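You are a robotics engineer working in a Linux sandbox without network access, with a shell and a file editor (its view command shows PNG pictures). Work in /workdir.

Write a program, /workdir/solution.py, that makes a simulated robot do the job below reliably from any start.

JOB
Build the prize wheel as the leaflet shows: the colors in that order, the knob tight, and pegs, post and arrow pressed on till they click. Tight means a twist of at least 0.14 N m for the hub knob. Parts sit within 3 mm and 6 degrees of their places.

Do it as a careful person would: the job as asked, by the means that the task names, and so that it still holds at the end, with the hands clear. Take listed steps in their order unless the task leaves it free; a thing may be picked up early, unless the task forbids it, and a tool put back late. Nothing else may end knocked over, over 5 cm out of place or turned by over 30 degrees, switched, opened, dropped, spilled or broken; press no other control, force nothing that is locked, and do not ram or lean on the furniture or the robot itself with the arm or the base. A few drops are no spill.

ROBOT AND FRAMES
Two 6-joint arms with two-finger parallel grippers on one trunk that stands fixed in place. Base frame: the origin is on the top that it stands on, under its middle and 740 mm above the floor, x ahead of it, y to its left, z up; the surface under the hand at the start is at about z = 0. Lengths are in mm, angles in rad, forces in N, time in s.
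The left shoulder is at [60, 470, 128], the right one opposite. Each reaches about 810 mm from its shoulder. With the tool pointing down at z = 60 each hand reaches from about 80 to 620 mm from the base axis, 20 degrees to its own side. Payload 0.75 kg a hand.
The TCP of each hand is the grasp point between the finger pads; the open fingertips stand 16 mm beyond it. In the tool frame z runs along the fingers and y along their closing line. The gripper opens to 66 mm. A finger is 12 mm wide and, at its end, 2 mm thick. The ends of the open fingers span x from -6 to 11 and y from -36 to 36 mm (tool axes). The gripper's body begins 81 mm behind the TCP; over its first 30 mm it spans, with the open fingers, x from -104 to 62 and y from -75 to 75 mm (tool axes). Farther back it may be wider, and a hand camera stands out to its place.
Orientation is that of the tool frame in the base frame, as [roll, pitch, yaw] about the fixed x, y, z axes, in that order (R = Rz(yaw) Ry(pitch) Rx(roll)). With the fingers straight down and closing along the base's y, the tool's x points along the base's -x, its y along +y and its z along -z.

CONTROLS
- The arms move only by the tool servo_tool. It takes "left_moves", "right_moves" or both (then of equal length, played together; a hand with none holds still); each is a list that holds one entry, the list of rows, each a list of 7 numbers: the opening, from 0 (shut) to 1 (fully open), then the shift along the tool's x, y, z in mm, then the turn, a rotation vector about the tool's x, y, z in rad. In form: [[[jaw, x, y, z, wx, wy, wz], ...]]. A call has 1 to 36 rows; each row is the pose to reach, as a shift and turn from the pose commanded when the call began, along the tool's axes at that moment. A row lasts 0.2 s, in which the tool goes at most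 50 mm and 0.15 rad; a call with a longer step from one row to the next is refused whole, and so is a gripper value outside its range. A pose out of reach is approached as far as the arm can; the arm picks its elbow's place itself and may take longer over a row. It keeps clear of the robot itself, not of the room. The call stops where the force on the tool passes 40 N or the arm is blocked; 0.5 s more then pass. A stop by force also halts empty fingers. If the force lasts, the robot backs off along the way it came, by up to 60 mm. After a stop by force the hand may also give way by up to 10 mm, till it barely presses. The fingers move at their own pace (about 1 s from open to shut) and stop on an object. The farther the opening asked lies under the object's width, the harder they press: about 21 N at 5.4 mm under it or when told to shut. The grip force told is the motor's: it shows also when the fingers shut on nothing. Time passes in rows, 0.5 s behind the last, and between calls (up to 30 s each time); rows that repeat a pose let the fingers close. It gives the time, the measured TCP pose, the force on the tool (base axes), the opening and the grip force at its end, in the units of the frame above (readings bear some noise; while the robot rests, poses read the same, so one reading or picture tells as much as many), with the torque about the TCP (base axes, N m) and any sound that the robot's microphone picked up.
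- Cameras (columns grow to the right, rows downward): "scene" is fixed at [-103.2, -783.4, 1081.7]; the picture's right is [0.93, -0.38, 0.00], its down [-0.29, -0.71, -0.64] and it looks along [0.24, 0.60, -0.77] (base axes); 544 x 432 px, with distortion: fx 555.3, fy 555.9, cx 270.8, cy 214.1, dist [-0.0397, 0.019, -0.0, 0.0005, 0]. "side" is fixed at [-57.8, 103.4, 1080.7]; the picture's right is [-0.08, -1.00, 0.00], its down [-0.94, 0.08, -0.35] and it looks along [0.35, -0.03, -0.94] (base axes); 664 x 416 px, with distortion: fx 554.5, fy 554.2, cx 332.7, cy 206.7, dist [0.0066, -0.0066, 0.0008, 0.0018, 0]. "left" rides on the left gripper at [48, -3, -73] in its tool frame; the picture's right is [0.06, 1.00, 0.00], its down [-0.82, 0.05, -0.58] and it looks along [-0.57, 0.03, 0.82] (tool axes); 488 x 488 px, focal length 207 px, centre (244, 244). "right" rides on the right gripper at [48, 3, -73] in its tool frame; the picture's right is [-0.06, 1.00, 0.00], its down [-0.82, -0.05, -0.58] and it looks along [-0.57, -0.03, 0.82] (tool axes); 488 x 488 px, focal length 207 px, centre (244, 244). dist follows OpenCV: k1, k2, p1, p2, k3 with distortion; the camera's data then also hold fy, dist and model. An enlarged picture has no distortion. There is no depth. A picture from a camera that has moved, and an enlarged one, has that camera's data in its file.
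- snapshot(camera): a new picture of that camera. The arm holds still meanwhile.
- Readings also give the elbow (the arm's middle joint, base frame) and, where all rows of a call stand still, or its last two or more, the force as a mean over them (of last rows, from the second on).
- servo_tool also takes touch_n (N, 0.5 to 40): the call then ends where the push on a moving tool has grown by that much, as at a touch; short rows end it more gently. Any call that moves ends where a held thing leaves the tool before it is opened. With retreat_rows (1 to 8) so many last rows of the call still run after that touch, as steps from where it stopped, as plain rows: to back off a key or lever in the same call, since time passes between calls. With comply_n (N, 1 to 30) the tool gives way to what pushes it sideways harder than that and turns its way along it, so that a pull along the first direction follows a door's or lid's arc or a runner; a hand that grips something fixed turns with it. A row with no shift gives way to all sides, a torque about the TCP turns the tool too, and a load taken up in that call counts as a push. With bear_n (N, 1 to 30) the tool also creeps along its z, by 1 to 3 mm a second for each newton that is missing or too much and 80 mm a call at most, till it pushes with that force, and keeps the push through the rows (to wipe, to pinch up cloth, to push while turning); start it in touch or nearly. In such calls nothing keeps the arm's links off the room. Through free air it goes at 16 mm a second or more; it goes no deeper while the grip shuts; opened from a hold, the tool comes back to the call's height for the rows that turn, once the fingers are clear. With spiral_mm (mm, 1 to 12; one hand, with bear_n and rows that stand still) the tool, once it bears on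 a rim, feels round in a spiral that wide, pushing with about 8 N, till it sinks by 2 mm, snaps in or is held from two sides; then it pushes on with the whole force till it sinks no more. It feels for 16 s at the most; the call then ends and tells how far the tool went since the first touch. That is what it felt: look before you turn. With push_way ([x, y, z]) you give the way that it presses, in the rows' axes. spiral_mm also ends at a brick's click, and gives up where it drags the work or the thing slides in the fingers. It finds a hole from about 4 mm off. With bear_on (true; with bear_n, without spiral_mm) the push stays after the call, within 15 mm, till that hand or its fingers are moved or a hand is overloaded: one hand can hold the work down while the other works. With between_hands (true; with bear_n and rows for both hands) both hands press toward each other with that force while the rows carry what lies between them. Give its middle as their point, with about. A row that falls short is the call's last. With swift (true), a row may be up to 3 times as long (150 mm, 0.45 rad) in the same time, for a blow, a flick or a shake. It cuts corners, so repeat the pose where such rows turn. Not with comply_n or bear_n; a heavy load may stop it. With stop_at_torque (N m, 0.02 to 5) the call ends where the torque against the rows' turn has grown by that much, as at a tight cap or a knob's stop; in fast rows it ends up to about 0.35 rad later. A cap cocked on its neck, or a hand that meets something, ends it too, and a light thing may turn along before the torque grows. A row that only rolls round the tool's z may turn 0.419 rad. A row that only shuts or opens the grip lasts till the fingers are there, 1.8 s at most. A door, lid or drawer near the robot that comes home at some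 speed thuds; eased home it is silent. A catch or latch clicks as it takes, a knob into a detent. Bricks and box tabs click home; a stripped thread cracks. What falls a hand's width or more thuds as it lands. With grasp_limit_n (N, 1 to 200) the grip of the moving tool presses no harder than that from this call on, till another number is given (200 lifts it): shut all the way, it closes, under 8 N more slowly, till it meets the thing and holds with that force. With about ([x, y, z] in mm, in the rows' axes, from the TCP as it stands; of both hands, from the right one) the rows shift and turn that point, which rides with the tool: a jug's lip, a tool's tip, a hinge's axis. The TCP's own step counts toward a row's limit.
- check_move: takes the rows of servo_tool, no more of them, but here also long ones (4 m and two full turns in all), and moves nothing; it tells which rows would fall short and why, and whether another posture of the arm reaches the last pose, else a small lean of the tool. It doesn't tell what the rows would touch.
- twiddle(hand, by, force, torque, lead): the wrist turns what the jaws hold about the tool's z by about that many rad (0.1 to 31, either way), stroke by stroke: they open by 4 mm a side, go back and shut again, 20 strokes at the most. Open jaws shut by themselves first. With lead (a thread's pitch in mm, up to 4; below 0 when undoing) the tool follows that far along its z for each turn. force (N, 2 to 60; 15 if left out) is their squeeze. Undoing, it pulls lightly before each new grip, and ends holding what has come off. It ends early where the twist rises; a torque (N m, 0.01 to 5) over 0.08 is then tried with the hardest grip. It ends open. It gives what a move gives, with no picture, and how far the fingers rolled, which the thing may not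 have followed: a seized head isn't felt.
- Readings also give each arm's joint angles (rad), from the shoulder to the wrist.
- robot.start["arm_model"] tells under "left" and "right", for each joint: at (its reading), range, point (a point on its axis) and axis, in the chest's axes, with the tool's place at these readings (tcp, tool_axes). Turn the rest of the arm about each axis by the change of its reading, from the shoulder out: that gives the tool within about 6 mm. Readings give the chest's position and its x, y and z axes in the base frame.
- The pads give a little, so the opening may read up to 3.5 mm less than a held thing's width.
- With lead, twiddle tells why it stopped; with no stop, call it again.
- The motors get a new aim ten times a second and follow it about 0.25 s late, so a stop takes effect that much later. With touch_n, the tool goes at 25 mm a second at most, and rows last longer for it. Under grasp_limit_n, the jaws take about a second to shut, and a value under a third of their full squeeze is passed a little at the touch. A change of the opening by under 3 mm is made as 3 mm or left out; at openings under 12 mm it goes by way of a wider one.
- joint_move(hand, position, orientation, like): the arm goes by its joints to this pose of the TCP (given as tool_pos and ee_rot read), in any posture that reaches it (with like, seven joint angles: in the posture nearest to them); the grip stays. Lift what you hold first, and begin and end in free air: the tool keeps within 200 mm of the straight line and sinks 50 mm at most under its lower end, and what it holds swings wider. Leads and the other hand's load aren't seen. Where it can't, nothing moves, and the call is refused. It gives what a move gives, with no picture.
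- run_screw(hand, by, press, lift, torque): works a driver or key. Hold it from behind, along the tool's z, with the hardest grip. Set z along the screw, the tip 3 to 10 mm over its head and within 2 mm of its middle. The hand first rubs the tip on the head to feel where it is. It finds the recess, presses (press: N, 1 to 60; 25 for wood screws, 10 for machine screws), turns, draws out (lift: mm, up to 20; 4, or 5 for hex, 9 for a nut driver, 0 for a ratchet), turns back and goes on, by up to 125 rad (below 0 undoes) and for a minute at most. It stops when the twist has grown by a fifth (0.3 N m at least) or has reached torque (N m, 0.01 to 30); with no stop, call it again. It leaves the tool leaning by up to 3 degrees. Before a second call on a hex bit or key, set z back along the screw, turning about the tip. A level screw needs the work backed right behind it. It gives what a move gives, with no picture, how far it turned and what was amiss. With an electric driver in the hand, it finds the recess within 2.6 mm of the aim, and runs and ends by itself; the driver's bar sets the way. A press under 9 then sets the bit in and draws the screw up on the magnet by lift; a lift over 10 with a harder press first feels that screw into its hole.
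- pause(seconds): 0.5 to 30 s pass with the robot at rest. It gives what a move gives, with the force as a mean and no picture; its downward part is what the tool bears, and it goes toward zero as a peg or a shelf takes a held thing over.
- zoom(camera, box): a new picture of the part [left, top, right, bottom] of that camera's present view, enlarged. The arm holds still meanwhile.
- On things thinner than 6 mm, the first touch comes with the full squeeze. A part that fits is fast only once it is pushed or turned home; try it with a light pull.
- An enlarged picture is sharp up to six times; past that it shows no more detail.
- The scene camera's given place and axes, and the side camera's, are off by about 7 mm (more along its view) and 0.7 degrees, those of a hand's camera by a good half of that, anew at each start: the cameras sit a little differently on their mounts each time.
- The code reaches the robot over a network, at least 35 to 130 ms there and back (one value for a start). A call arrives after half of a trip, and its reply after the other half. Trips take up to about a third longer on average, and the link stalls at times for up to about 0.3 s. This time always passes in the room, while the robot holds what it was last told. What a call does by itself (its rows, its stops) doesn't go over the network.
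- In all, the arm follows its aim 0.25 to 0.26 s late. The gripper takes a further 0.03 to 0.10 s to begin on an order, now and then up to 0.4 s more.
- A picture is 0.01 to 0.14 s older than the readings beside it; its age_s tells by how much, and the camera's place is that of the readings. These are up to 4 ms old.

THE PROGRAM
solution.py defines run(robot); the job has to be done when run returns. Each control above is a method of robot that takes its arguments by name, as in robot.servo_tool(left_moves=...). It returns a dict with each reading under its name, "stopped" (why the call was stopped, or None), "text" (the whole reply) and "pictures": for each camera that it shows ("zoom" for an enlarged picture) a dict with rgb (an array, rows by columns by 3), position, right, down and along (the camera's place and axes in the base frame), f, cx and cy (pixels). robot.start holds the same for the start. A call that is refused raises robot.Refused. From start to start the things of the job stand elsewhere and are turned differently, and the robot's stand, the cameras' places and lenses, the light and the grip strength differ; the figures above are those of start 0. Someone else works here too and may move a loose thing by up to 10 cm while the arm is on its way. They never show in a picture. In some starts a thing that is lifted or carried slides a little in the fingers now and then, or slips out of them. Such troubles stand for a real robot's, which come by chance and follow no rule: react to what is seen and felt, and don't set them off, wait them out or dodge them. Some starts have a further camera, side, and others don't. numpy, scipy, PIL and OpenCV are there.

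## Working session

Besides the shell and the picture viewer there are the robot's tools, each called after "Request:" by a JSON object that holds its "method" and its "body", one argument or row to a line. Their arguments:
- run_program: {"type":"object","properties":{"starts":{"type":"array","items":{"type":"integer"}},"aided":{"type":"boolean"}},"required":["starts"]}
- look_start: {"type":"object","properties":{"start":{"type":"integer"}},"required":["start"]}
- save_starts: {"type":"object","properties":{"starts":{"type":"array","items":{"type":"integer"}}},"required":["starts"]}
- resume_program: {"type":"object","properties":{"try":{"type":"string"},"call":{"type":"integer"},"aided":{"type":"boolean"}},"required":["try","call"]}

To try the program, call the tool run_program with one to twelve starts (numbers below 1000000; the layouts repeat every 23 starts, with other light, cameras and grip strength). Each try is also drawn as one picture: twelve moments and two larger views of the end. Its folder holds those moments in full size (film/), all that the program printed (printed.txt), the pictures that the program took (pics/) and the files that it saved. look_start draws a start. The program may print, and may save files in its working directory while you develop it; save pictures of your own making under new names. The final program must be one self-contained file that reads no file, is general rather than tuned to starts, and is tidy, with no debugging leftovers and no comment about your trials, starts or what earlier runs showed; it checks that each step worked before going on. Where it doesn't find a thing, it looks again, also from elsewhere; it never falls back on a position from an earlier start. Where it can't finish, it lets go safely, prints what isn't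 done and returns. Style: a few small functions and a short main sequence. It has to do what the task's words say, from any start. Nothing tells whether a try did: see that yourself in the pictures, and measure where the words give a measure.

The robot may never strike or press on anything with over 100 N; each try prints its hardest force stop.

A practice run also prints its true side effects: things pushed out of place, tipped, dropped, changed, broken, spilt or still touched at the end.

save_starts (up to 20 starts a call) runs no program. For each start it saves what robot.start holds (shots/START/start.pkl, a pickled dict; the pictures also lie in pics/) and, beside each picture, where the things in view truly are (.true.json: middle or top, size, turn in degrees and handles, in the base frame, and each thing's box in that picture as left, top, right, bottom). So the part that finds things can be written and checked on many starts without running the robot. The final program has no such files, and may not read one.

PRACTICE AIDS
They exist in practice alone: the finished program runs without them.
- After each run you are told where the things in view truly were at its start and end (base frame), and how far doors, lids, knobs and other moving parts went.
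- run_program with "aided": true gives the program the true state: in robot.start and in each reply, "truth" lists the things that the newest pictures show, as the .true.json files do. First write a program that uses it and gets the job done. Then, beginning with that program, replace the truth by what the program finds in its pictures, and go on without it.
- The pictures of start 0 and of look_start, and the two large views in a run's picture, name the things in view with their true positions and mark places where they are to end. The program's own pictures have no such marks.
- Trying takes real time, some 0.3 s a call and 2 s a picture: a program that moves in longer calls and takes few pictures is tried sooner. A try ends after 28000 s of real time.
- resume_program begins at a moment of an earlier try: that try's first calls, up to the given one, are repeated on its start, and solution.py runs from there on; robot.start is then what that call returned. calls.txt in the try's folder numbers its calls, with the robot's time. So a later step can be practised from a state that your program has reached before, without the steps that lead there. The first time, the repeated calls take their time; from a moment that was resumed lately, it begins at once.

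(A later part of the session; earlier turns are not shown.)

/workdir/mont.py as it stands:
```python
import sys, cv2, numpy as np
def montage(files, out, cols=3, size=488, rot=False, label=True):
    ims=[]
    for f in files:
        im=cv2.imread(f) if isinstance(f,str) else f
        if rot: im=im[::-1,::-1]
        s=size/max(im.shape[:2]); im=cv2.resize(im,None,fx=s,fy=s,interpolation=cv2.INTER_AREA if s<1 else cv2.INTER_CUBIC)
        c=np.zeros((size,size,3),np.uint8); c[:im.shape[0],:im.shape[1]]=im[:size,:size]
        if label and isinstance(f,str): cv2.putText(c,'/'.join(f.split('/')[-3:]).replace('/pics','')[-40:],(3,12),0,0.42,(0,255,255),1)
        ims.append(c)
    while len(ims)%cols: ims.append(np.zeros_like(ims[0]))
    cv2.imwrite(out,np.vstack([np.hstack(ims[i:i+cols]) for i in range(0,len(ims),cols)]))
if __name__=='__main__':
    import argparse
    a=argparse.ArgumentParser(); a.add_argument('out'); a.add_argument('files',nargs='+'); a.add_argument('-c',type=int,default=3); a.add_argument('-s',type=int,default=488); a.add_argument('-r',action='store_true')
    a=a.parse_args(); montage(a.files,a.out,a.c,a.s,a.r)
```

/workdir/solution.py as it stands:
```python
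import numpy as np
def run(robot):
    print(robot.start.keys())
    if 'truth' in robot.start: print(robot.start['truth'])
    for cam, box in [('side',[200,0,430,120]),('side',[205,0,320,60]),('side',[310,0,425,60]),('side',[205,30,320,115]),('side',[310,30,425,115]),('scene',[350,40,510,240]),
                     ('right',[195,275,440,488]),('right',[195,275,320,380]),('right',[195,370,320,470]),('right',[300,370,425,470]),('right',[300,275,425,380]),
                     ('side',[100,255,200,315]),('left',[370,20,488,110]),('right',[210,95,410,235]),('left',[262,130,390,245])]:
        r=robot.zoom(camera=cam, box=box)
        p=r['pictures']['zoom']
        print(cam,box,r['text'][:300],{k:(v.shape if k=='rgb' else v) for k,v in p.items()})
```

View /workdir/tmp/a.png

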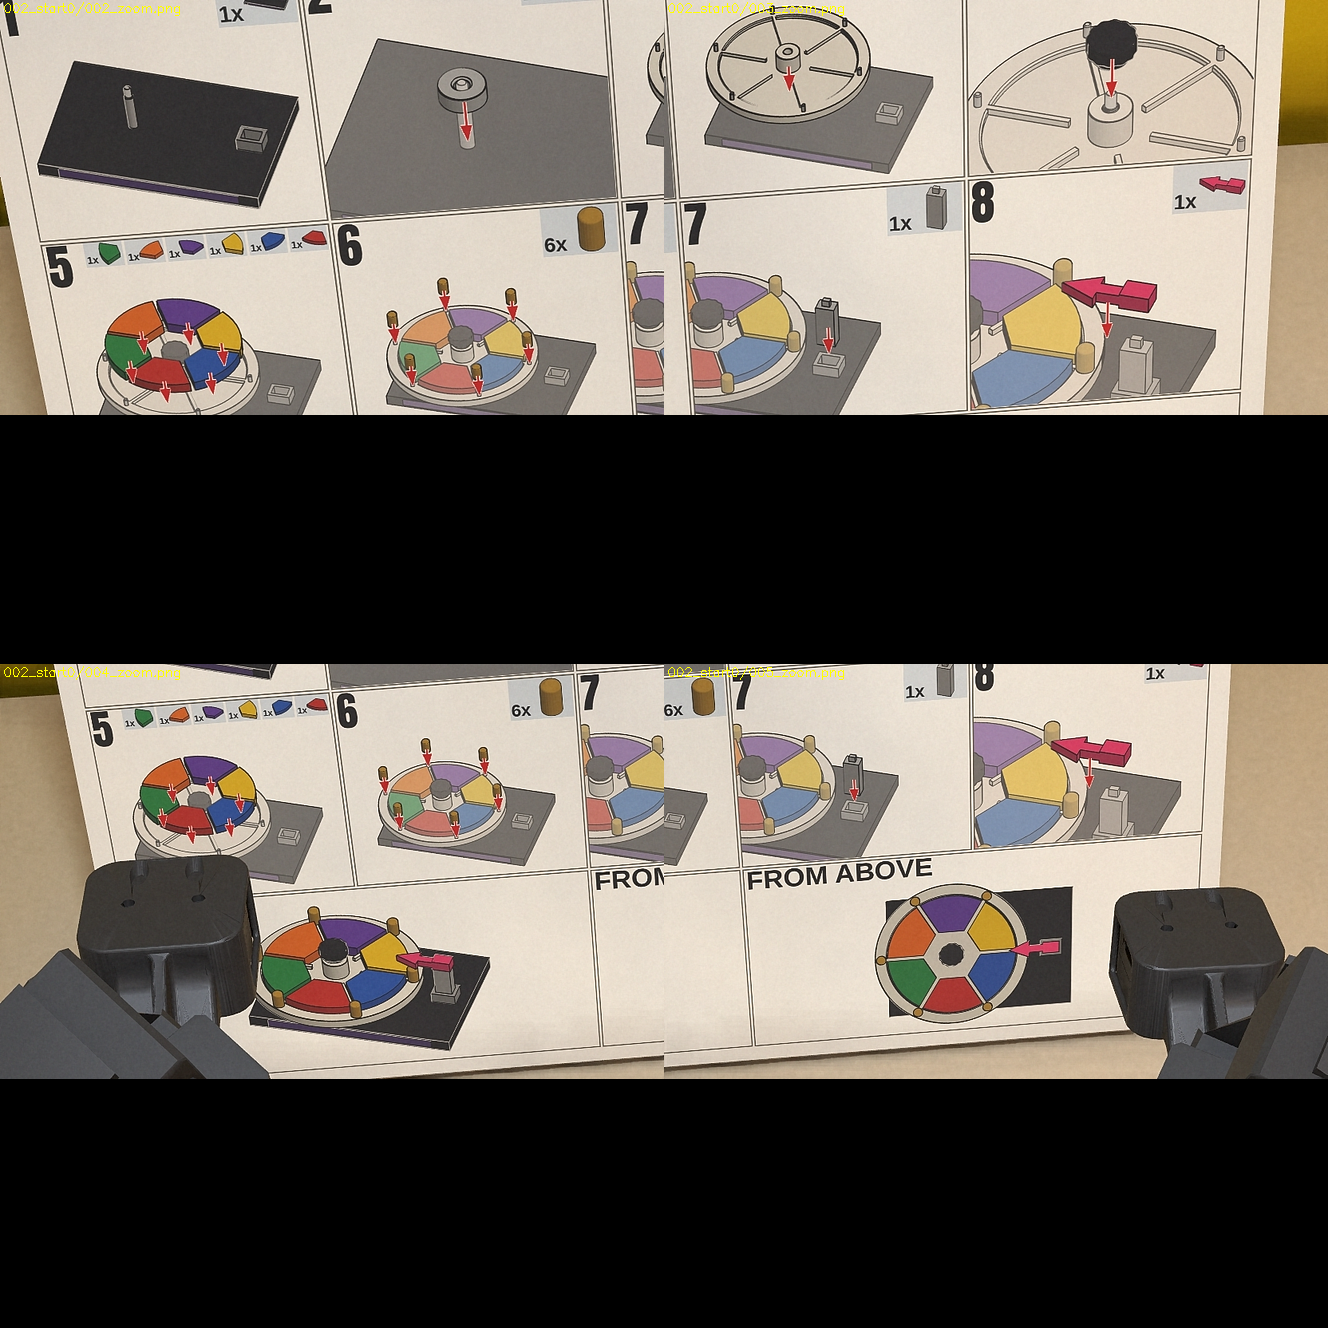

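View /workdir/tmp/b.png

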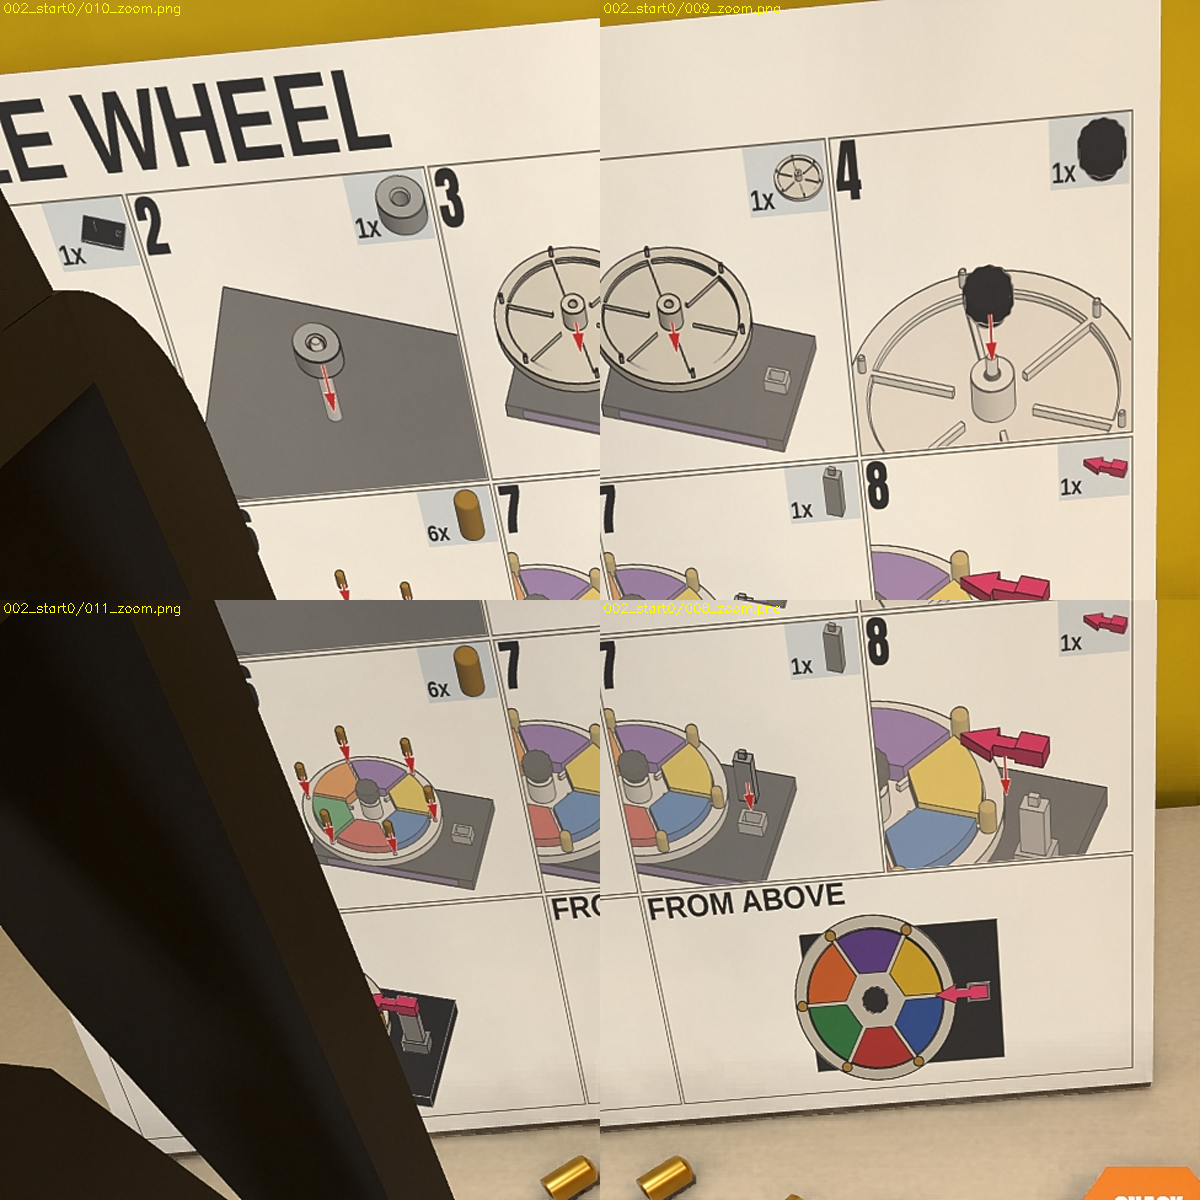

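View /workdir/tmp/c.png

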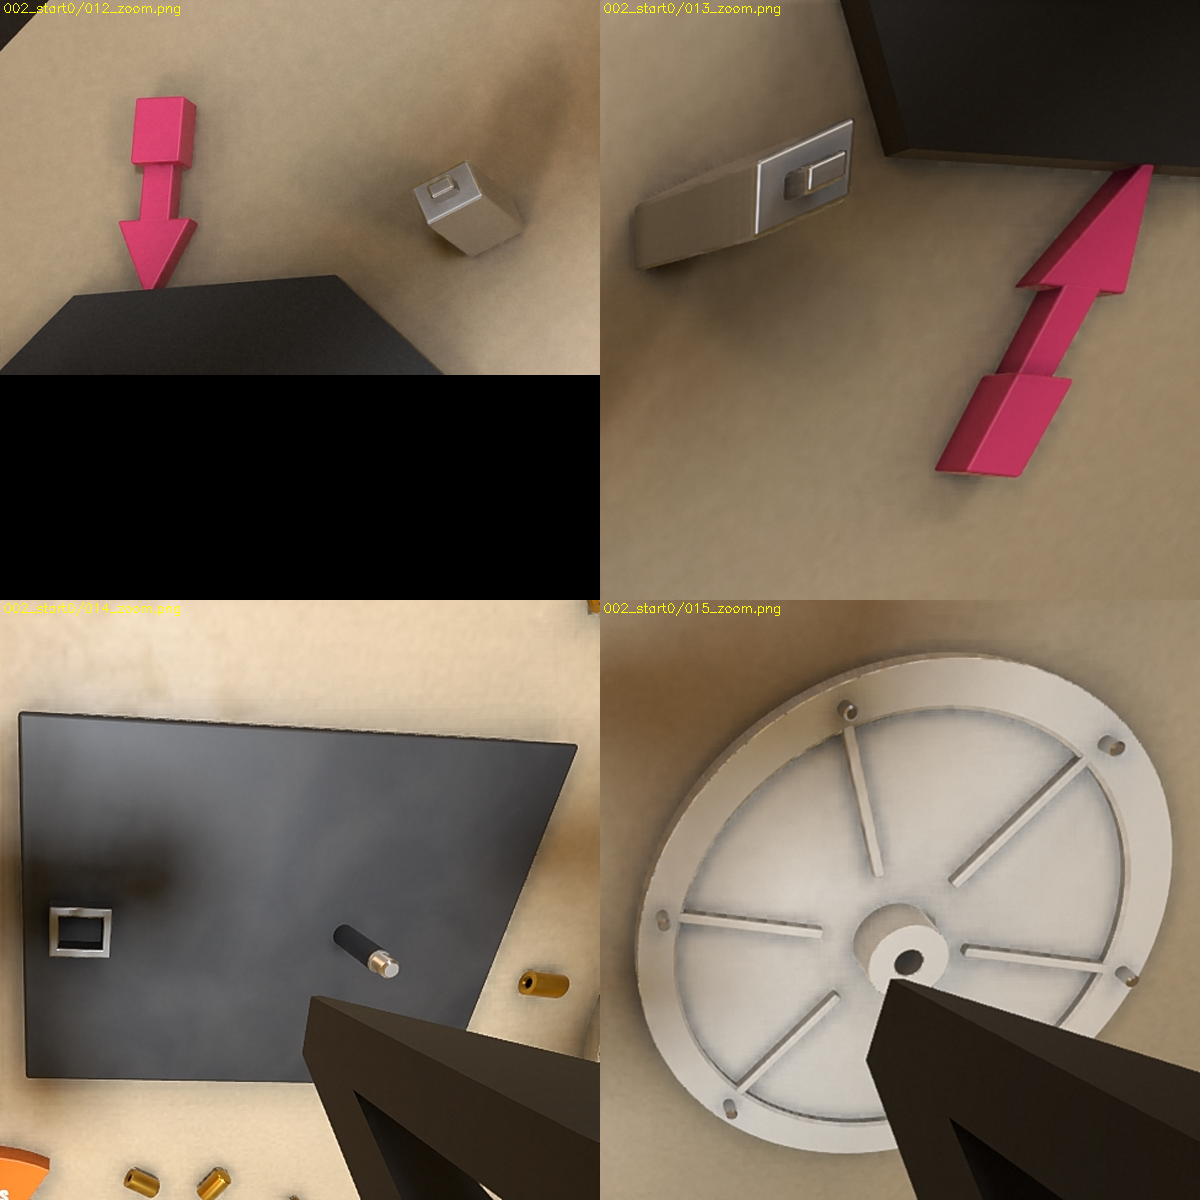

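```bash
cd /workdir; python3 mont.py tmp/a.png shots/{1,2,3,4,5,6}/pics/000_scene.png -c 3 -s 600; python3 mont.py tmp/b.png shots/{7,8,9,10,11}/pics/000_scene.png -c 3 -s 600; python3 mont.py tmp/c.png shots/*/pics/000_side.png -c 3 -s 600; python3 - <<'EOF'
import pickle, json, glob
import numpy as np
np.set_printoptions(precision=2,suppress=True,linewidth=200)
for s in range(12):
    d=pickle.load(open(f'shots/{s}/start.pkl','rb'))
    print(s, d['left_tool_pos'], d['right_tool_pos'], d['chest position'], d['chest axes'][0], d['arm_model']['left']['point'][1])
    for c in ('scene','side'):
        if c in d['pictures']:
            p=d['pictures'][c]; print('   ',c,p['position'],p['along'],p['f'],p['rgb'].shape,p.get('model'))
    t=json.load(open(f'shots/{s}/pics/000_scene.true.json'))['things']
    print('    ', [(x['name'].replace('wheel ','').replace(' wedge',''),int(x['centre'][0]),int(x['centre'][1]),int(x['yaw']),x['tilt']) for x in t])
EOF
```

```text
0 [284.7, 212.1, 296.7] [286.2, -48.2, 246.8] [-0.0, -0.1, 128.0] [1.0, -0.0004, 0.0] [60.0, 470.0, 0.0]
    scene [-103.2 -783.4 1081.7] [ 0.24  0.6  -0.77] 555.3 (432, 544, 3) radial
    side [ -57.8  103.4 1080.7] [ 0.35 -0.03 -0.94] 554.5 (416, 664, 3) radial
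     [('base', 324, 51, -95, 0), ('thrust bearing', 53, 115, -16, 0), ('prize disc', 381, 354, -94, 0), ('red', 137, -272, 130, 0), ('blue', 369, -173, 117, 0), ('yellow', 282, -290, 101, 0), ('purple', 434, -289, -62, 0), ('orange', 476, -113, -95, 0), ('green', 130, -76, 77, 0), ('peg', 195, 186, 112, 90), ('peg', 123, 103, 83, 90), ('peg', 486, -13, 56, 90), ('peg', 366, 213, 80, 90), ('peg', 520, 87, -51, 90), ('peg', 491, 35, 142, 90), ('hub knob', 117, 287, -166, 0)]
1 [352.6, 225.2, 223.4] [352.6, -34.0, 221.1] [0.1, 0.1, 127.9] [1.0, -0.0004, 0.0] [60.0, 470.0, 0.0]
    scene [-111.2 -774.8 1128.7] [ 0.25  0.57 -0.79] 555.3 (432, 544, 3) radial
    side [  24.8  201.6 1124.6] [ 0.19 -0.14 -0.97] 436.3 (416, 664, 3) radial
     [('base', 345, 32, -91, 0), ('thrust bearing', 57, 272, -15, 0), ('prize disc', 378, 338, 83, 0), ('red', 105, -328, -76, 0), ('blue', 436, -163, -22, 0), ('yellow', 347, -343, 12, 0), ('purple', 564, -231, -43, 0), ('orange', 312, -171, 165, 0), ('green', 87, -124, 174, 0), ('peg', 500, 29, -65, 90), ('peg', 196, 110, -6, 90), ('peg', 231, 241, 60, 90), ('peg', 152, 235, 144, 90), ('peg', 280, 199, -10, 90), ('peg', 165, -128, -9, 90), ('hub knob', 229, 371, -89, 0)]
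2 [313.1, 166.2, 289.9] [335.1, -115.5, 222.3] [-0.1, 0.3, 128.0] [1.0, -0.0004, 0.0] [60.0, 470.0, 0.0]
    scene [-506.8 -850.   819.1] [ 0.59  0.58 -0.56] 555.3 (432, 544, 3) radial
    side [  17.7 -141.8 1119.8] [ 0.26  0.07 -0.96] 482.8 (416, 664, 3) radial
     [('base', 336, 87, -85, 0), ('thrust bearing', 203, 122, 19, 0), ('prize disc', 365, 391, -92, 0), ('red', 329, -147, 7, 0), ('blue', 494, -205, -89, 0), ('yellow', 119, -138, 68, 0), ('purple', 44, -294, 102, 0), ('orange', 283, -252, -131, 0), ('green', 512, -361, 67, 0), ('peg', 203, 419, 32, 90), ('peg', 145, 147, 92, 90), ('peg', 485, -20, 93, 90), ('peg', 183, 73, 15, 90), ('peg', 483, 35, -110, 90), ('peg', 249, -142, 133, 90), ('hub knob', 197, 257, -77, 0)]
3 [290.2, 12.4, 222.0] [407.3, -298.4, 224.4] [-0.0, 0.1, 128.1] [1.0, -0.0004, 0.0] [60.0, 470.0, 0.0]
    scene [-430.8 -611.4  701. ] [ 0.65  0.51 -0.56] 512.0 (432, 544, 3) radial
    side [  -7.7 -149.7 1142.4] [ 0.17  0.03 -0.98] 431.3 (416, 664, 3) radial
     [('base', 362, -25, -90, 0), ('thrust bearing', 328, 406, 52, 0), ('prize disc', 394, 250, -87, 0), ('red', 321, -483, -174, 0), ('blue', 433, -243, -7, 0), ('yellow', 324, -225, -171, 0), ('purple', 58, -177, -63, 0), ('orange', 382, -363, 169, 0), ('green', 144, -358, 169, 0), ('peg', 223, -1, -166, 90), ('peg', 294, -315, 127, 90), ('peg', 152, 18, -58, 90), ('peg', 96, -38, 102, 90), ('peg', 170, -226, -96, 90), ('peg', 123, -90, -60, 90), ('hub knob', 225, 60, -148, 0)]
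4 [326.5, 137.6, 269.5] [313.9, -164.4, 224.1] [0.0, 0.2, 128.0] [1.0, -0.0004, 0.0] [60.0, 470.0, 0.0]
    scene [  94.4 -529.   943.5] [ 0.25  0.45 -0.85] 542.9 (432, 544, 3) radial
    side [  21.2  269.9 1130.3] [ 0.33 -0.16 -0.93] 462.6 (416, 664, 3) radial
     [('base', 340, 47, -90, 0), ('thrust bearing', 114, 198, -34, 0), ('prize disc', 481, 421, -63, 0), ('red', 126, -304, 180, 0), ('blue', 415, -174, -135, 0), ('yellow', 83, -79, 93, 0), ('purple', 252, -341, -177, 0), ('orange', 291, -191, -87, 0), ('green', 542, -285, -135, 0), ('peg', 308, 404, -43, 90), ('peg', 269, 283, -106, 90), ('peg', 181, -10, -32, 90), ('peg', 341, -118, -75, 90), ('peg', 235, 223, 86, 90), ('peg', 227, 1, -83, 90), ('hub knob', 94, 276, -82, 0)]
5 [290.4, 1.7, 221.5] [364.5, -357.5, 288.0] [-0.1, 0.1, 128.0] [1.0, -0.0004, 0.0] [60.0, 470.0, 0.0]
    scene [-207.7  352.3  975.7] [ 0.37 -0.38 -0.85] 430.1 (432, 544, 3) radial
    side [-215.9  -45.4 1449. ] [ 0.3  -0.01 -0.95] 554.5 (416, 664, 3) radial
     [('base', 318, -68, -88, 0), ('thrust bearing', 173, -69, 4, 0), ('prize disc', 384, 229, -102, 0), ('red', 252, -436, 72, 0), ('blue', 86, -266, -101, 0), ('yellow', 167, -203, -93, 0), ('purple', 352, -380, -71, 0), ('orange', 260, -264, -120, 0), ('green', 349, -256, -89, 0), ('peg', 174, -116, 76, 90), ('peg', 159, -24, -104, 90), ('peg', 201, 166, 72, 90), ('peg', 488, -125, -147, 90), ('peg', 154, 49, 179, 90), ('peg', 486, -332, 93, 90), ('hub knob', 83, 338, 153, 0)]
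6 [289.6, 204.1, 276.0] [277.2, -86.7, 266.9] [0.2, -0.0, 127.9] [1.0, -0.0004, 0.0] [60.0, 470.0, 0.0]
    scene [-458.5  804.4 1143.1] [ 0.51 -0.47 -0.72] 555.3 (432, 544, 3) radial
    side [-136.1   27.3 1164. ] [ 0.33 -0.01 -0.94] 539.8 (416, 664, 3) radial
     [('base', 339, 66, -95, 0), ('thrust bearing', 76, 315, -163, 0), ('prize disc', 459, 439, -89, 0), ('red', 177, -309, 90, 0), ('blue', 477, -39, 95, 0), ('yellow', 501, -270, -55, 0), ('purple', 176, -86, 8, 0), ('orange', 301, -228, -173, 0), ('green', 326, -380, -91, 0), ('peg', 197, 25, -60, 90), ('peg', 172, -13, -2, 90), ('peg', 407, -111, -105, 90), ('peg', 157, 113, -146, 90), ('peg', 327, 247, -48, 90), ('peg', 482, 122, 89, 90), ('hub knob', 176, 176, 126, 0)]
7 [351.3, 44.6, 221.7] [296.4, -194.3, 296.1] [0.0, -0.1, 128.0] [1.0, -0.0004, 0.0] [60.0, 470.0, 0.0]
    scene [-145.9  348.1  953. ] [ 0.38 -0.36 -0.85] 474.9 (432, 544, 3) radial
    side [ 434.6  -61.8 1488.2] [-0.14 -0.02 -0.99] 554.5 (416, 664, 3) radial
     [('base', 340, -53, -90, 0), ('thrust bearing', 96, 205, -39, 0), ('prize disc', 365, 256, -92, 0), ('red', 320, -404, 29, 0), ('blue', 478, -255, -13, 0), ('yellow', 273, -501, 172, 0), ('purple', 341, -262, 23, 0), ('orange', 487, -150, -117, 0), ('green', 200, -246, 152, 0), ('peg', 401, 107, -105, 90), ('peg', 147, 117, 19, 90), ('peg', 201, -114, -41, 90), ('peg', 460, -35, -168, 90), ('peg', 507, -70, -39, 90), ('peg', 116, -352, 101, 90), ('hub knob', 475, 49, -86, 0)]
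8 [290.4, -3.8, 222.2] [356.3, -284.6, 277.4] [0.1, 0.1, 128.0] [1.0, -0.0004, 0.0] [60.0, 470.0, 0.0]
    scene [-192.2  565.8  782. ] [ 0.47 -0.56 -0.69] 470.8 (432, 544, 3) radial
    side [ -32.2  -20.9 1080.4] [ 0.32 -0.02 -0.95] 554.5 (416, 664, 3) radial
     [('base', 387, -14, 88, 0), ('thrust bearing', 95, 52, 6, 0), ('prize disc', 368, 235, -89, 0), ('red', 236, -316, -102, 0), ('blue', 378, -220, -178, 0), ('yellow', 124, -62, 160, 0), ('purple', 444, -409, 131, 0), ('orange', 100, -243, 157, 0), ('green', 321, -376, -89, 0), ('peg', 233, 125, 44, 90), ('peg', 289, -212, 108, 90), ('peg', 402, -297, 157, 90), ('peg', 246, -187, -90, 90), ('peg', 219, -62, 97, 90), ('peg', 471, -280, 13, 90), ('hub knob', 181, 60, 101, 0)]
9 [324.9, 141.4, 270.4] [311.4, -169.4, 267.1] [-0.1, 0.1, 128.0] [1.0, -0.0004, 0.0] [60.0, 470.0, 0.0]
    scene [-198.7  466.6  993.7] [ 0.3  -0.41 -0.86] 440.5 (432, 544, 3) radial
    side [-202.2   58.7 1485.9] [ 0.25 -0.03 -0.97] 554.5 (416, 664, 3) radial
     [('base', 341, 24, -67, 0), ('thrust bearing', 141, 247, 38, 0), ('prize disc', 325, 314, -95, 0), ('red', 74, -327, 45, 0), ('blue', 5, -173, -22, 0), ('yellow', 218, -199, -86, 0), ('purple', 172, -31, -92, 0), ('orange', 236, -400, -154, 0), ('green', 378, -253, 14, 0), ('peg', 288, -213, 65, 90), ('peg', 352, -176, -80, 90), ('peg', 12, 226, -164, 90), ('peg', 99, 19, -52, 90), ('peg', 282, -326, 168, 90), ('peg', 172, 126, 0, 90), ('hub knob', 129, 78, -118, 0)]
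10 [333.9, 119.0, 223.0] [336.2, -112.1, 244.9] [0.1, 0.0, 128.1] [1.0, -0.0004, 0.0] [60.0, 470.0, 0.0]
    scene [-357.   748.9 1182.8] [ 0.42 -0.49 -0.76] 555.3 (432, 544, 3) radial
    side [-180.7 -136.2 1467.4] [ 0.26  0.07 -0.96] 554.5 (416, 664, 3) radial
     [('base', 340, -53, -90, 0), ('thrust bearing', 251, 411, 55, 0), ('prize disc', 448, 329, 13, 0), ('red', 336, -230, 16, 0), ('blue', 476, -53, -84, 0), ('yellow', 37, -340, 167, 0), ('purple', 461, -275, 14, 0), ('orange', 589, -322, -140, 0), ('green', 59, -131, 91, 0), ('peg', 137, -87, -112, 90), ('peg', 118, 119, -20, 90), ('peg', 171, -34, 80, 90), ('peg', 293, 193, -41, 90), ('peg', 222, -27, 132, 90), ('peg', 180, 89, -19, 90), ('hub knob', 267, 125, 29, 0)]
11 [312.7, 167.6, 254.6] [330.0, -128.9, 262.3] [0.1, -0.2, 127.9] [1.0, -0.0004, 0.0] [60.0, 470.0, 0.0]
    scene [  96.   -84.2 1117.5] [ 0.22  0.05 -0.97] 484.8 (432, 544, 3) radial
    side [ 342.   349.9 1457.4] [-0.04 -0.21 -0.98] 476.0 (416, 664, 3) radial
     [('base', 379, 57, 57, 0), ('thrust bearing', 9, 177, -4, 0), ('prize disc', 401, 380, 1, 0), ('red', 76, -106, -179, 0), ('blue', 509, -238, -167, 0), ('yellow', 155, 14, -106, 0), ('purple', 223, -205, 102, 0), ('orange', 382, -177, -19, 0), ('green', 536, -359, 165, 0), ('peg', 108, 135, -115, 90), ('peg', 169, 140, 92, 90), ('peg', 108, 90, -107, 90), ('peg', 249, 270, 59, 90), ('peg', 267, -289, -93, 90), ('peg', 154, -349, -44, 90), ('hub knob', 85, 212, -176, 0)]
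```

View /workdir/tmp/a.png

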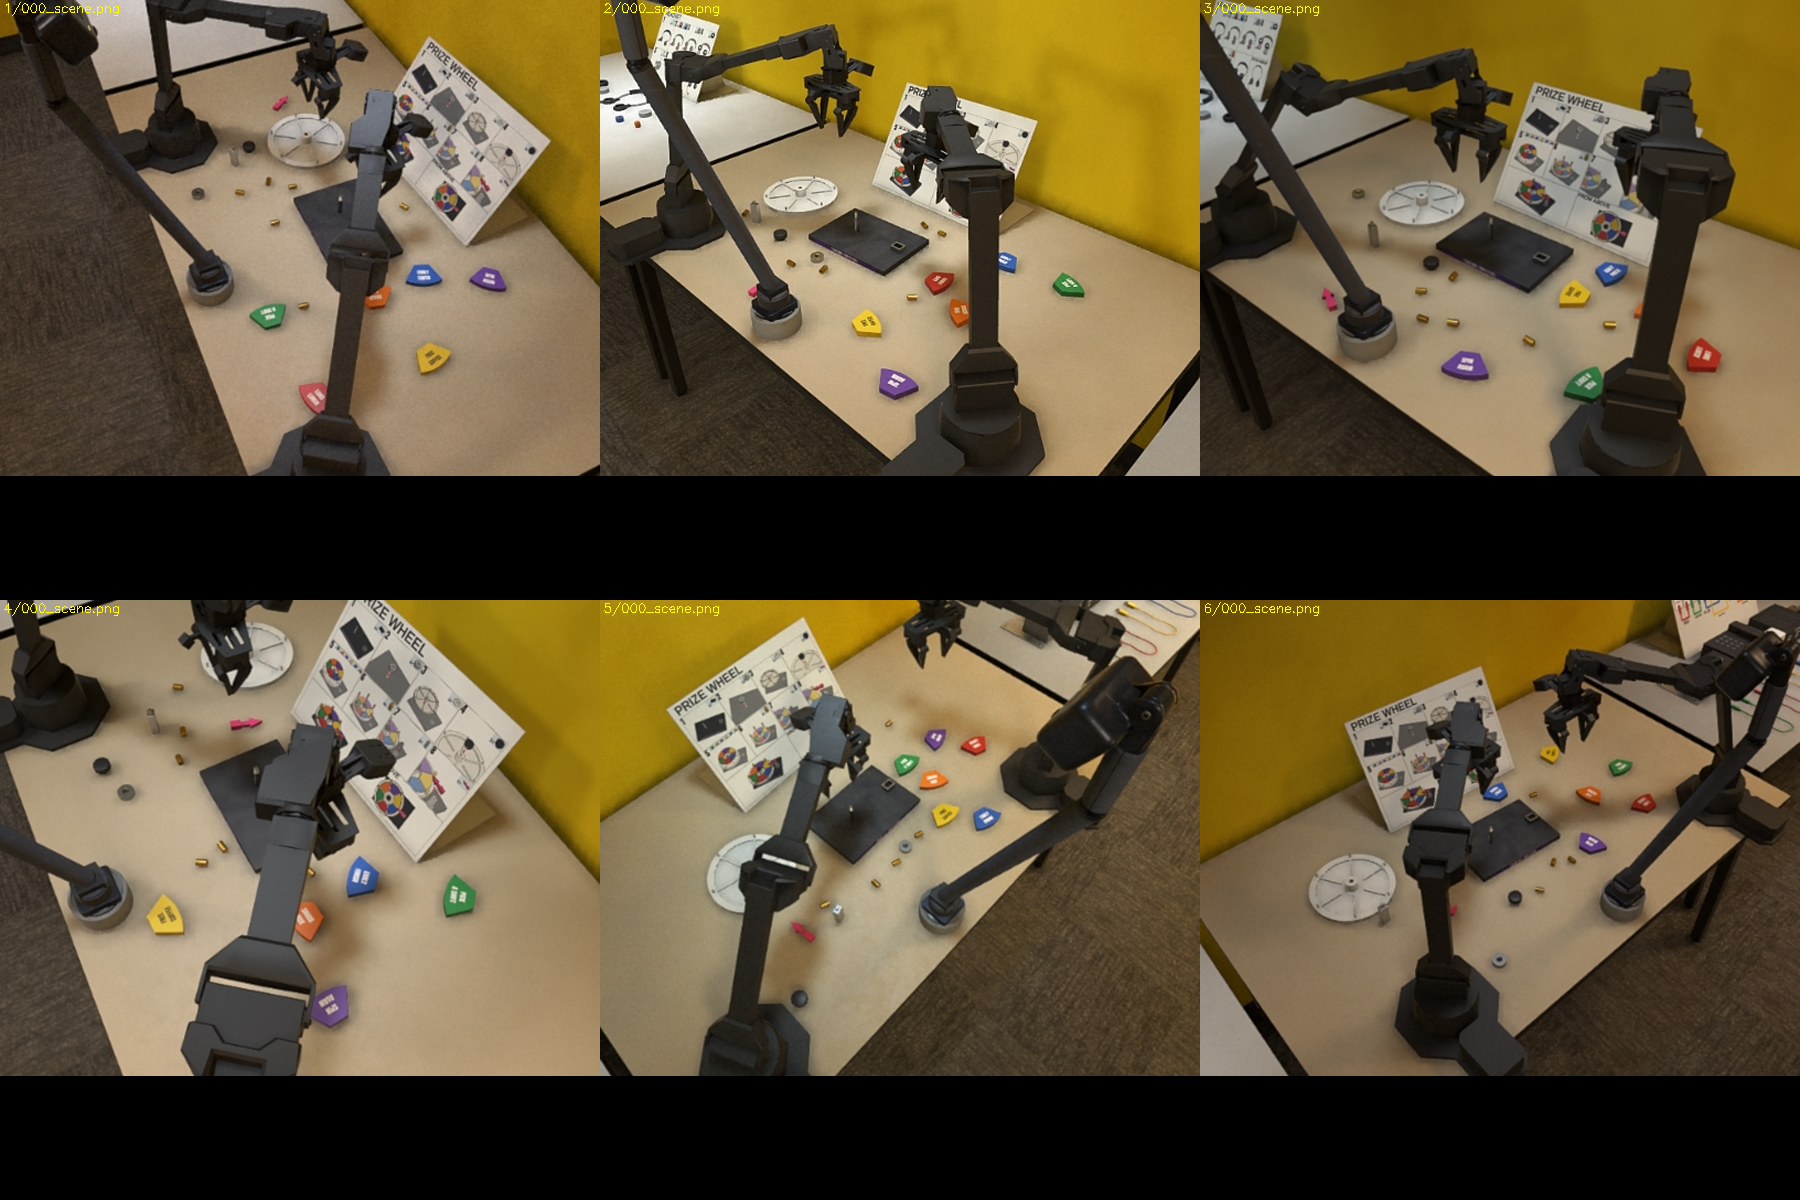

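View /workdir/tmp/c.png

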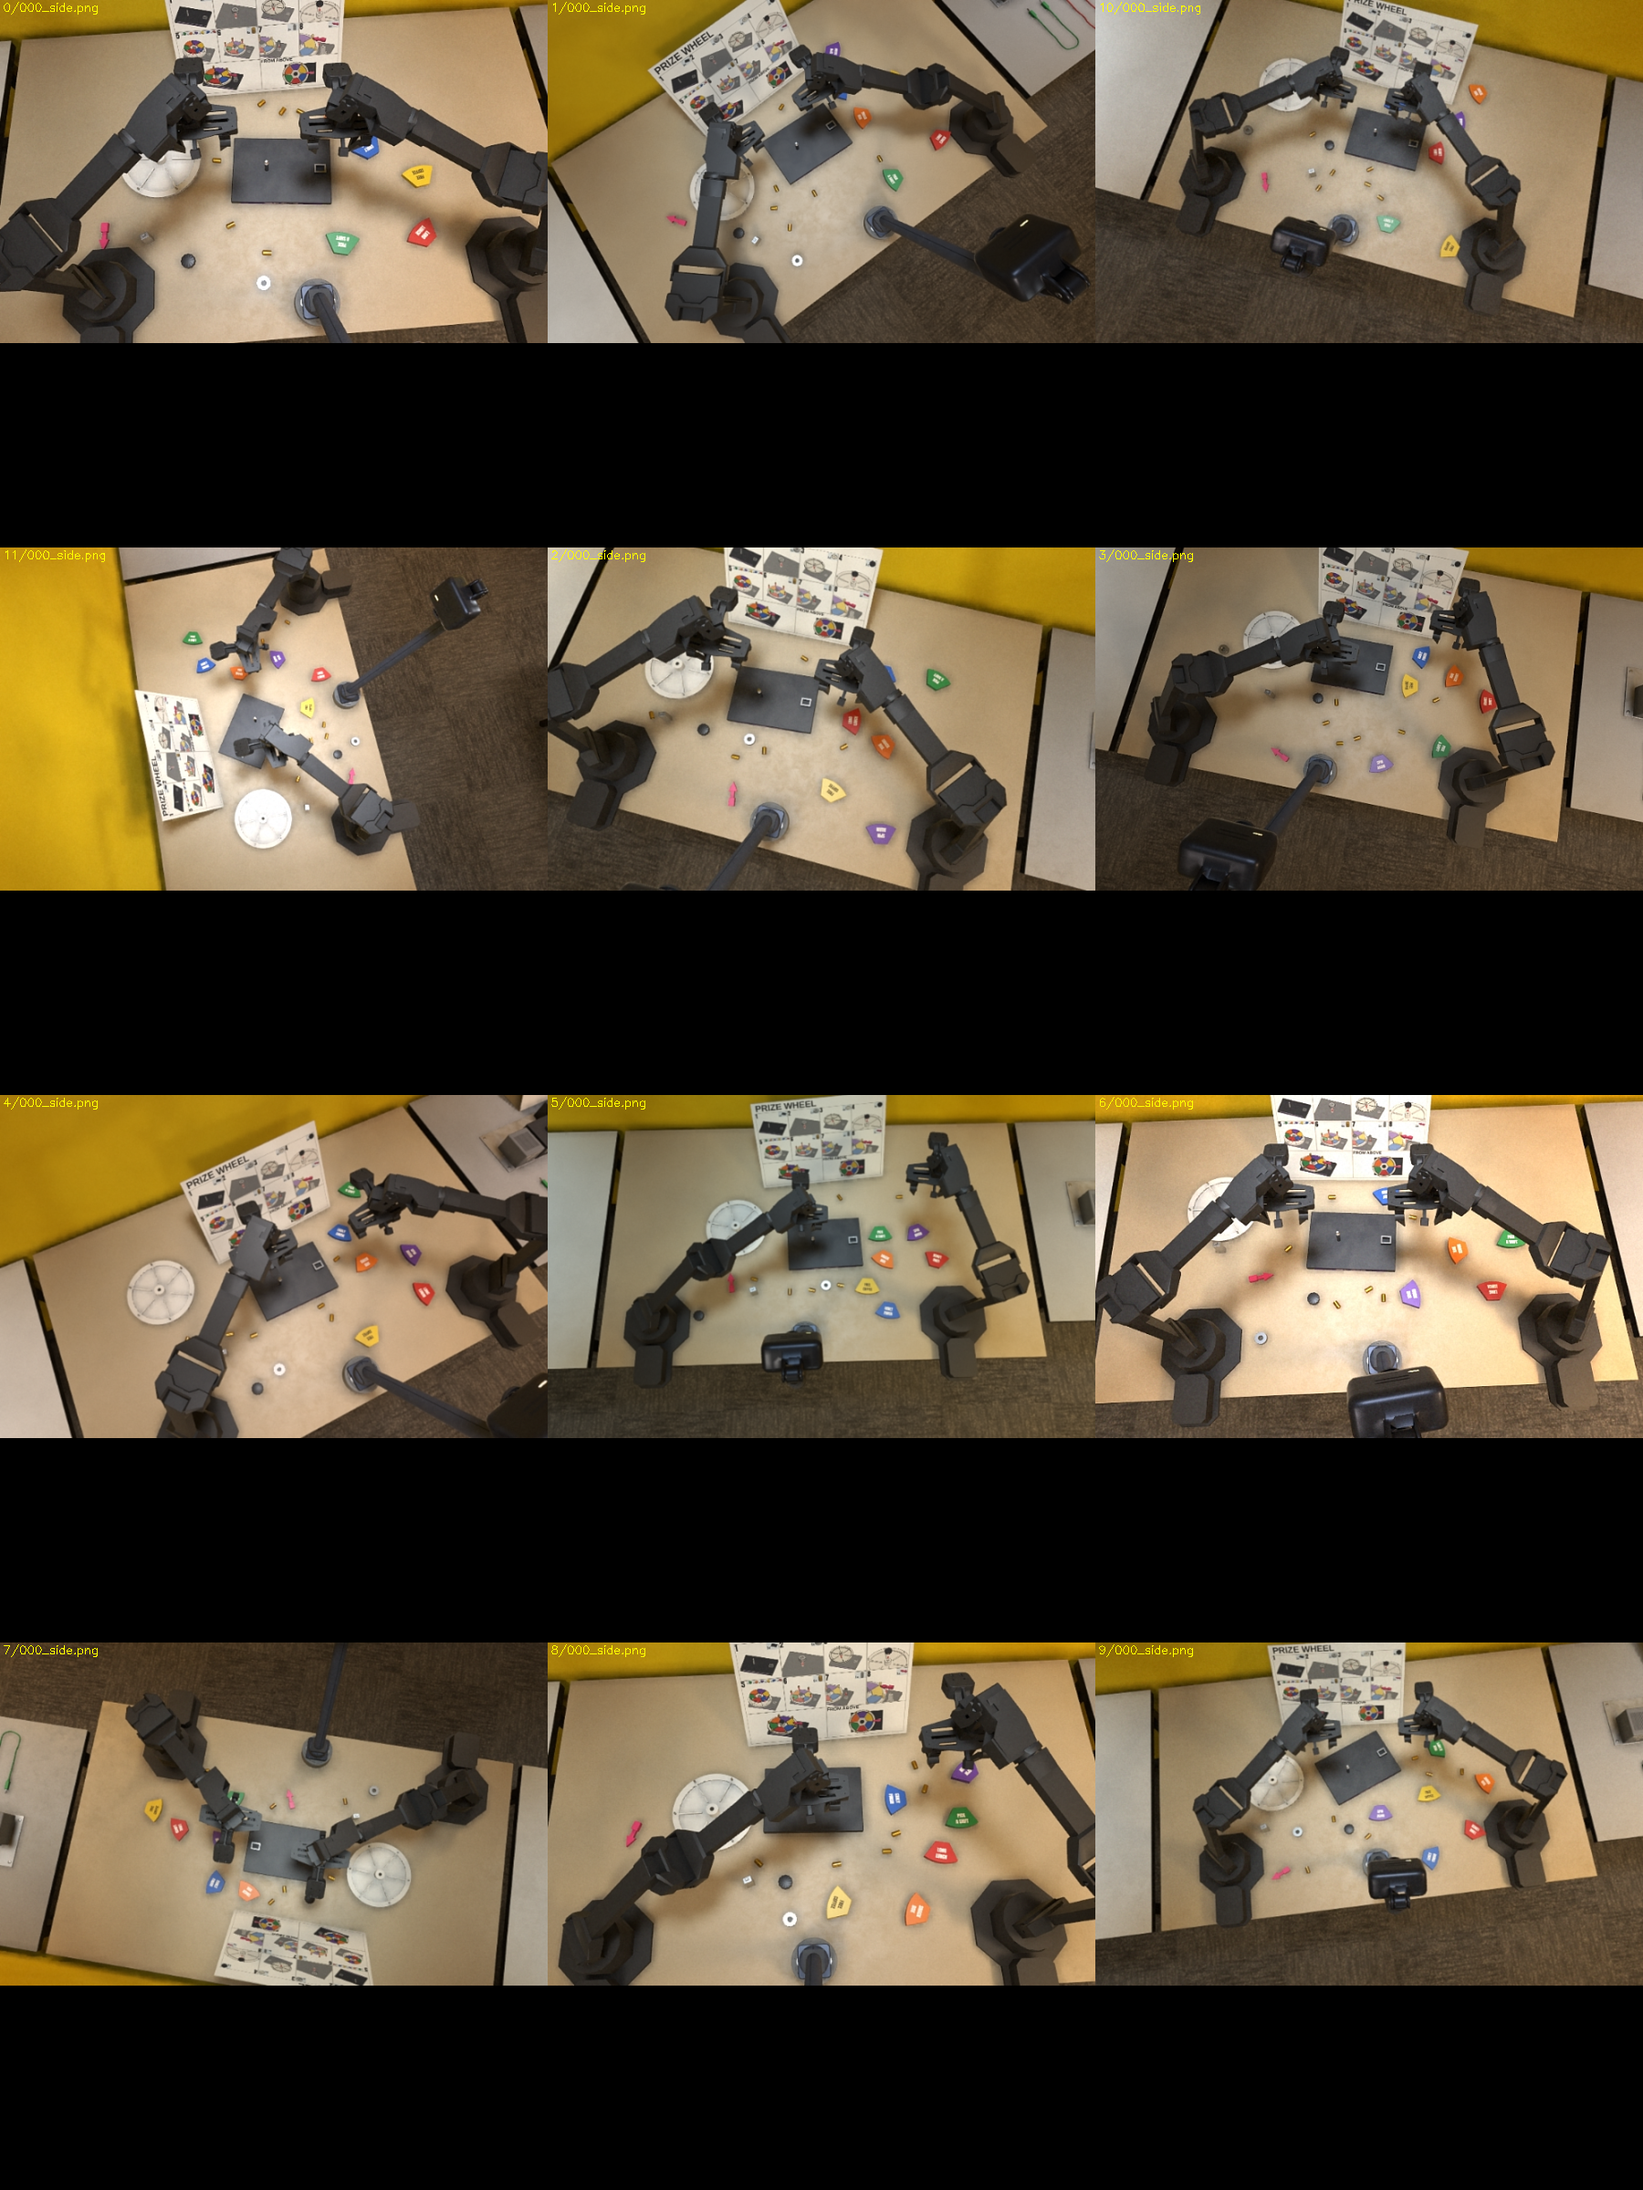

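```bash
cd /workdir; mkdir -p dev; cat > dev/base.py <<'EOF'
import numpy as np, cv2, pickle, time
from scipy.spatial.transform import Rotation as Rot
np.set_printoptions(precision=2, suppress=True, linewidth=200)
def rv(v): return Rot.from_rotvec(v).as_matrix()
def tov(R): return Rot.from_matrix(R).as_rotvec()
def rpy(a): return Rot.from_euler('xyz', a).as_matrix()
def Rz(a): return rv([0,0,a])
def Ry(a): return rv([0,a,0])
def Rx(a): return rv([a,0,0])
DOWN=np.diag([-1.,1,-1])
LOG=[]
class Arm:
    def __init__(s, robot, name):
        s.robot, s.name = robot, name
        s.take(robot.start); s.jaw=min(1,s.width/66)
        s.cp, s.cR = s.p.copy(), s.R.copy()
    def take(s, r):
        n=s.name; s.r=r
        s.p=np.array(r[n+'_tool_pos']); s.R=rpy(r[n+'_ee_rot']); s.q=np.array(r[n+'_joint angles']); s.f=np.array(r[n+'_force']); s.width=r[n+'_gripper_width']
    def rows(s, rows, **k):
        r=s.robot.servo_tool(**{s.name+'_moves':[[[float(x) for x in w] for w in rows]]}, **k); s.take(r)
        LOG.append(('servo',s.name,rows[-1],k,{a:b for a,b in r.items() if a!='pictures'}))
        return r
    def cmd(s, p, R, jaw=None, step=30, rstep=0.12, hold=0, **k):
        if jaw is not None: s.jaw=jaw
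        while True:
            d=s.cR.T@(np.array(p)-s.cp); w=tov(s.cR.T@R)
            n=int(max(1,np.ceil(np.linalg.norm(d)/step),np.ceil(np.linalg.norm(w)/rstep))); m=min(n,36-hold)
            rows=[[s.jaw,*(d*i/n),*(w*i/n)] for i in list(range(1,m+1))+[m]*hold]
            r=s.rows(rows, **k)
            s.cp=s.cp+s.cR@d*m/n; s.cR=s.cR@rv(w*m/n)
            if r['stopped'] or m==n: return r
    def snap(s, cam=None, box=None, tag=''):
        cam=cam or s.name
        r=s.robot.zoom(camera=cam,box=[int(b) for b in box]) if box is not None else s.robot.snapshot(camera=cam)
        p=r['pictures']['zoom' if box is not None else cam]
        LOG.append(('pic',s.name,cam,tag,dict(p),{a:b for a,b in s.r.items() if a!='pictures'},r.get('truth')))
        return p
def save(): pickle.dump(LOG,open('log.pkl','wb'))
EOF
cat > dev/e1.py <<'EOF'
def run(robot):
    L,R=Arm(robot,'left'),Arm(robot,'right')
    T={t['name']:t for t in robot.start['truth']}
    c=np.array(T['wheel base']['centre'],float)
    t0=time.time()
    r=R.cmd([330,-330,250],DOWN); print(r['text'], r.keys(), r['pictures'].keys(), time.time()-t0)
    print(R.p-R.cp, tov(R.R@R.cR.T))
    L.cmd([c[0],c[1],150],DOWN); print(L.p-L.cp, tov(L.R@L.cR.T))
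    for ax in range(3):
        for sgn in (1,-1):
            for i in range(8):
                d=np.zeros(3); d[ax]=sgn*1.0
                p0=L.p.copy()
                L.cmd(L.cp+d,L.cR); print(ax,sgn,'moved',L.p-p0,'err',L.p-L.cp,np.degrees(tov(L.R@L.cR.T)),L.f,L.r['clock'])
    print(time.time()-t0)
    rng=np.random.default_rng(0)
    for i in range(16):
        yaw=rng.uniform(-2.0,1.0); tilt=rng.choice([0,0,0.5,-0.5]); 
        Rm=Rz(yaw)@DOWN@Ry(tilt)
        cam=Rm@np.array([-0.35,0,0.94])
        p=np.array([c[0],c[1],15])-cam*rng.uniform(230,300)-Rm@np.array([48,0,-73.])-Rm[:,0]*60
        p[0]=min(p[0],400)
        r=L.cmd(p,Rm); print(i,p,yaw,tilt,'err',L.p-L.cp,np.degrees(tov(L.R@L.cR.T)),L.q,L.f,r['stopped'])
        L.snap()
    print(time.time()-t0)
    save()
EOF
cat dev/base.py dev/e1.py > solution.py
```

```text
(no output)
```

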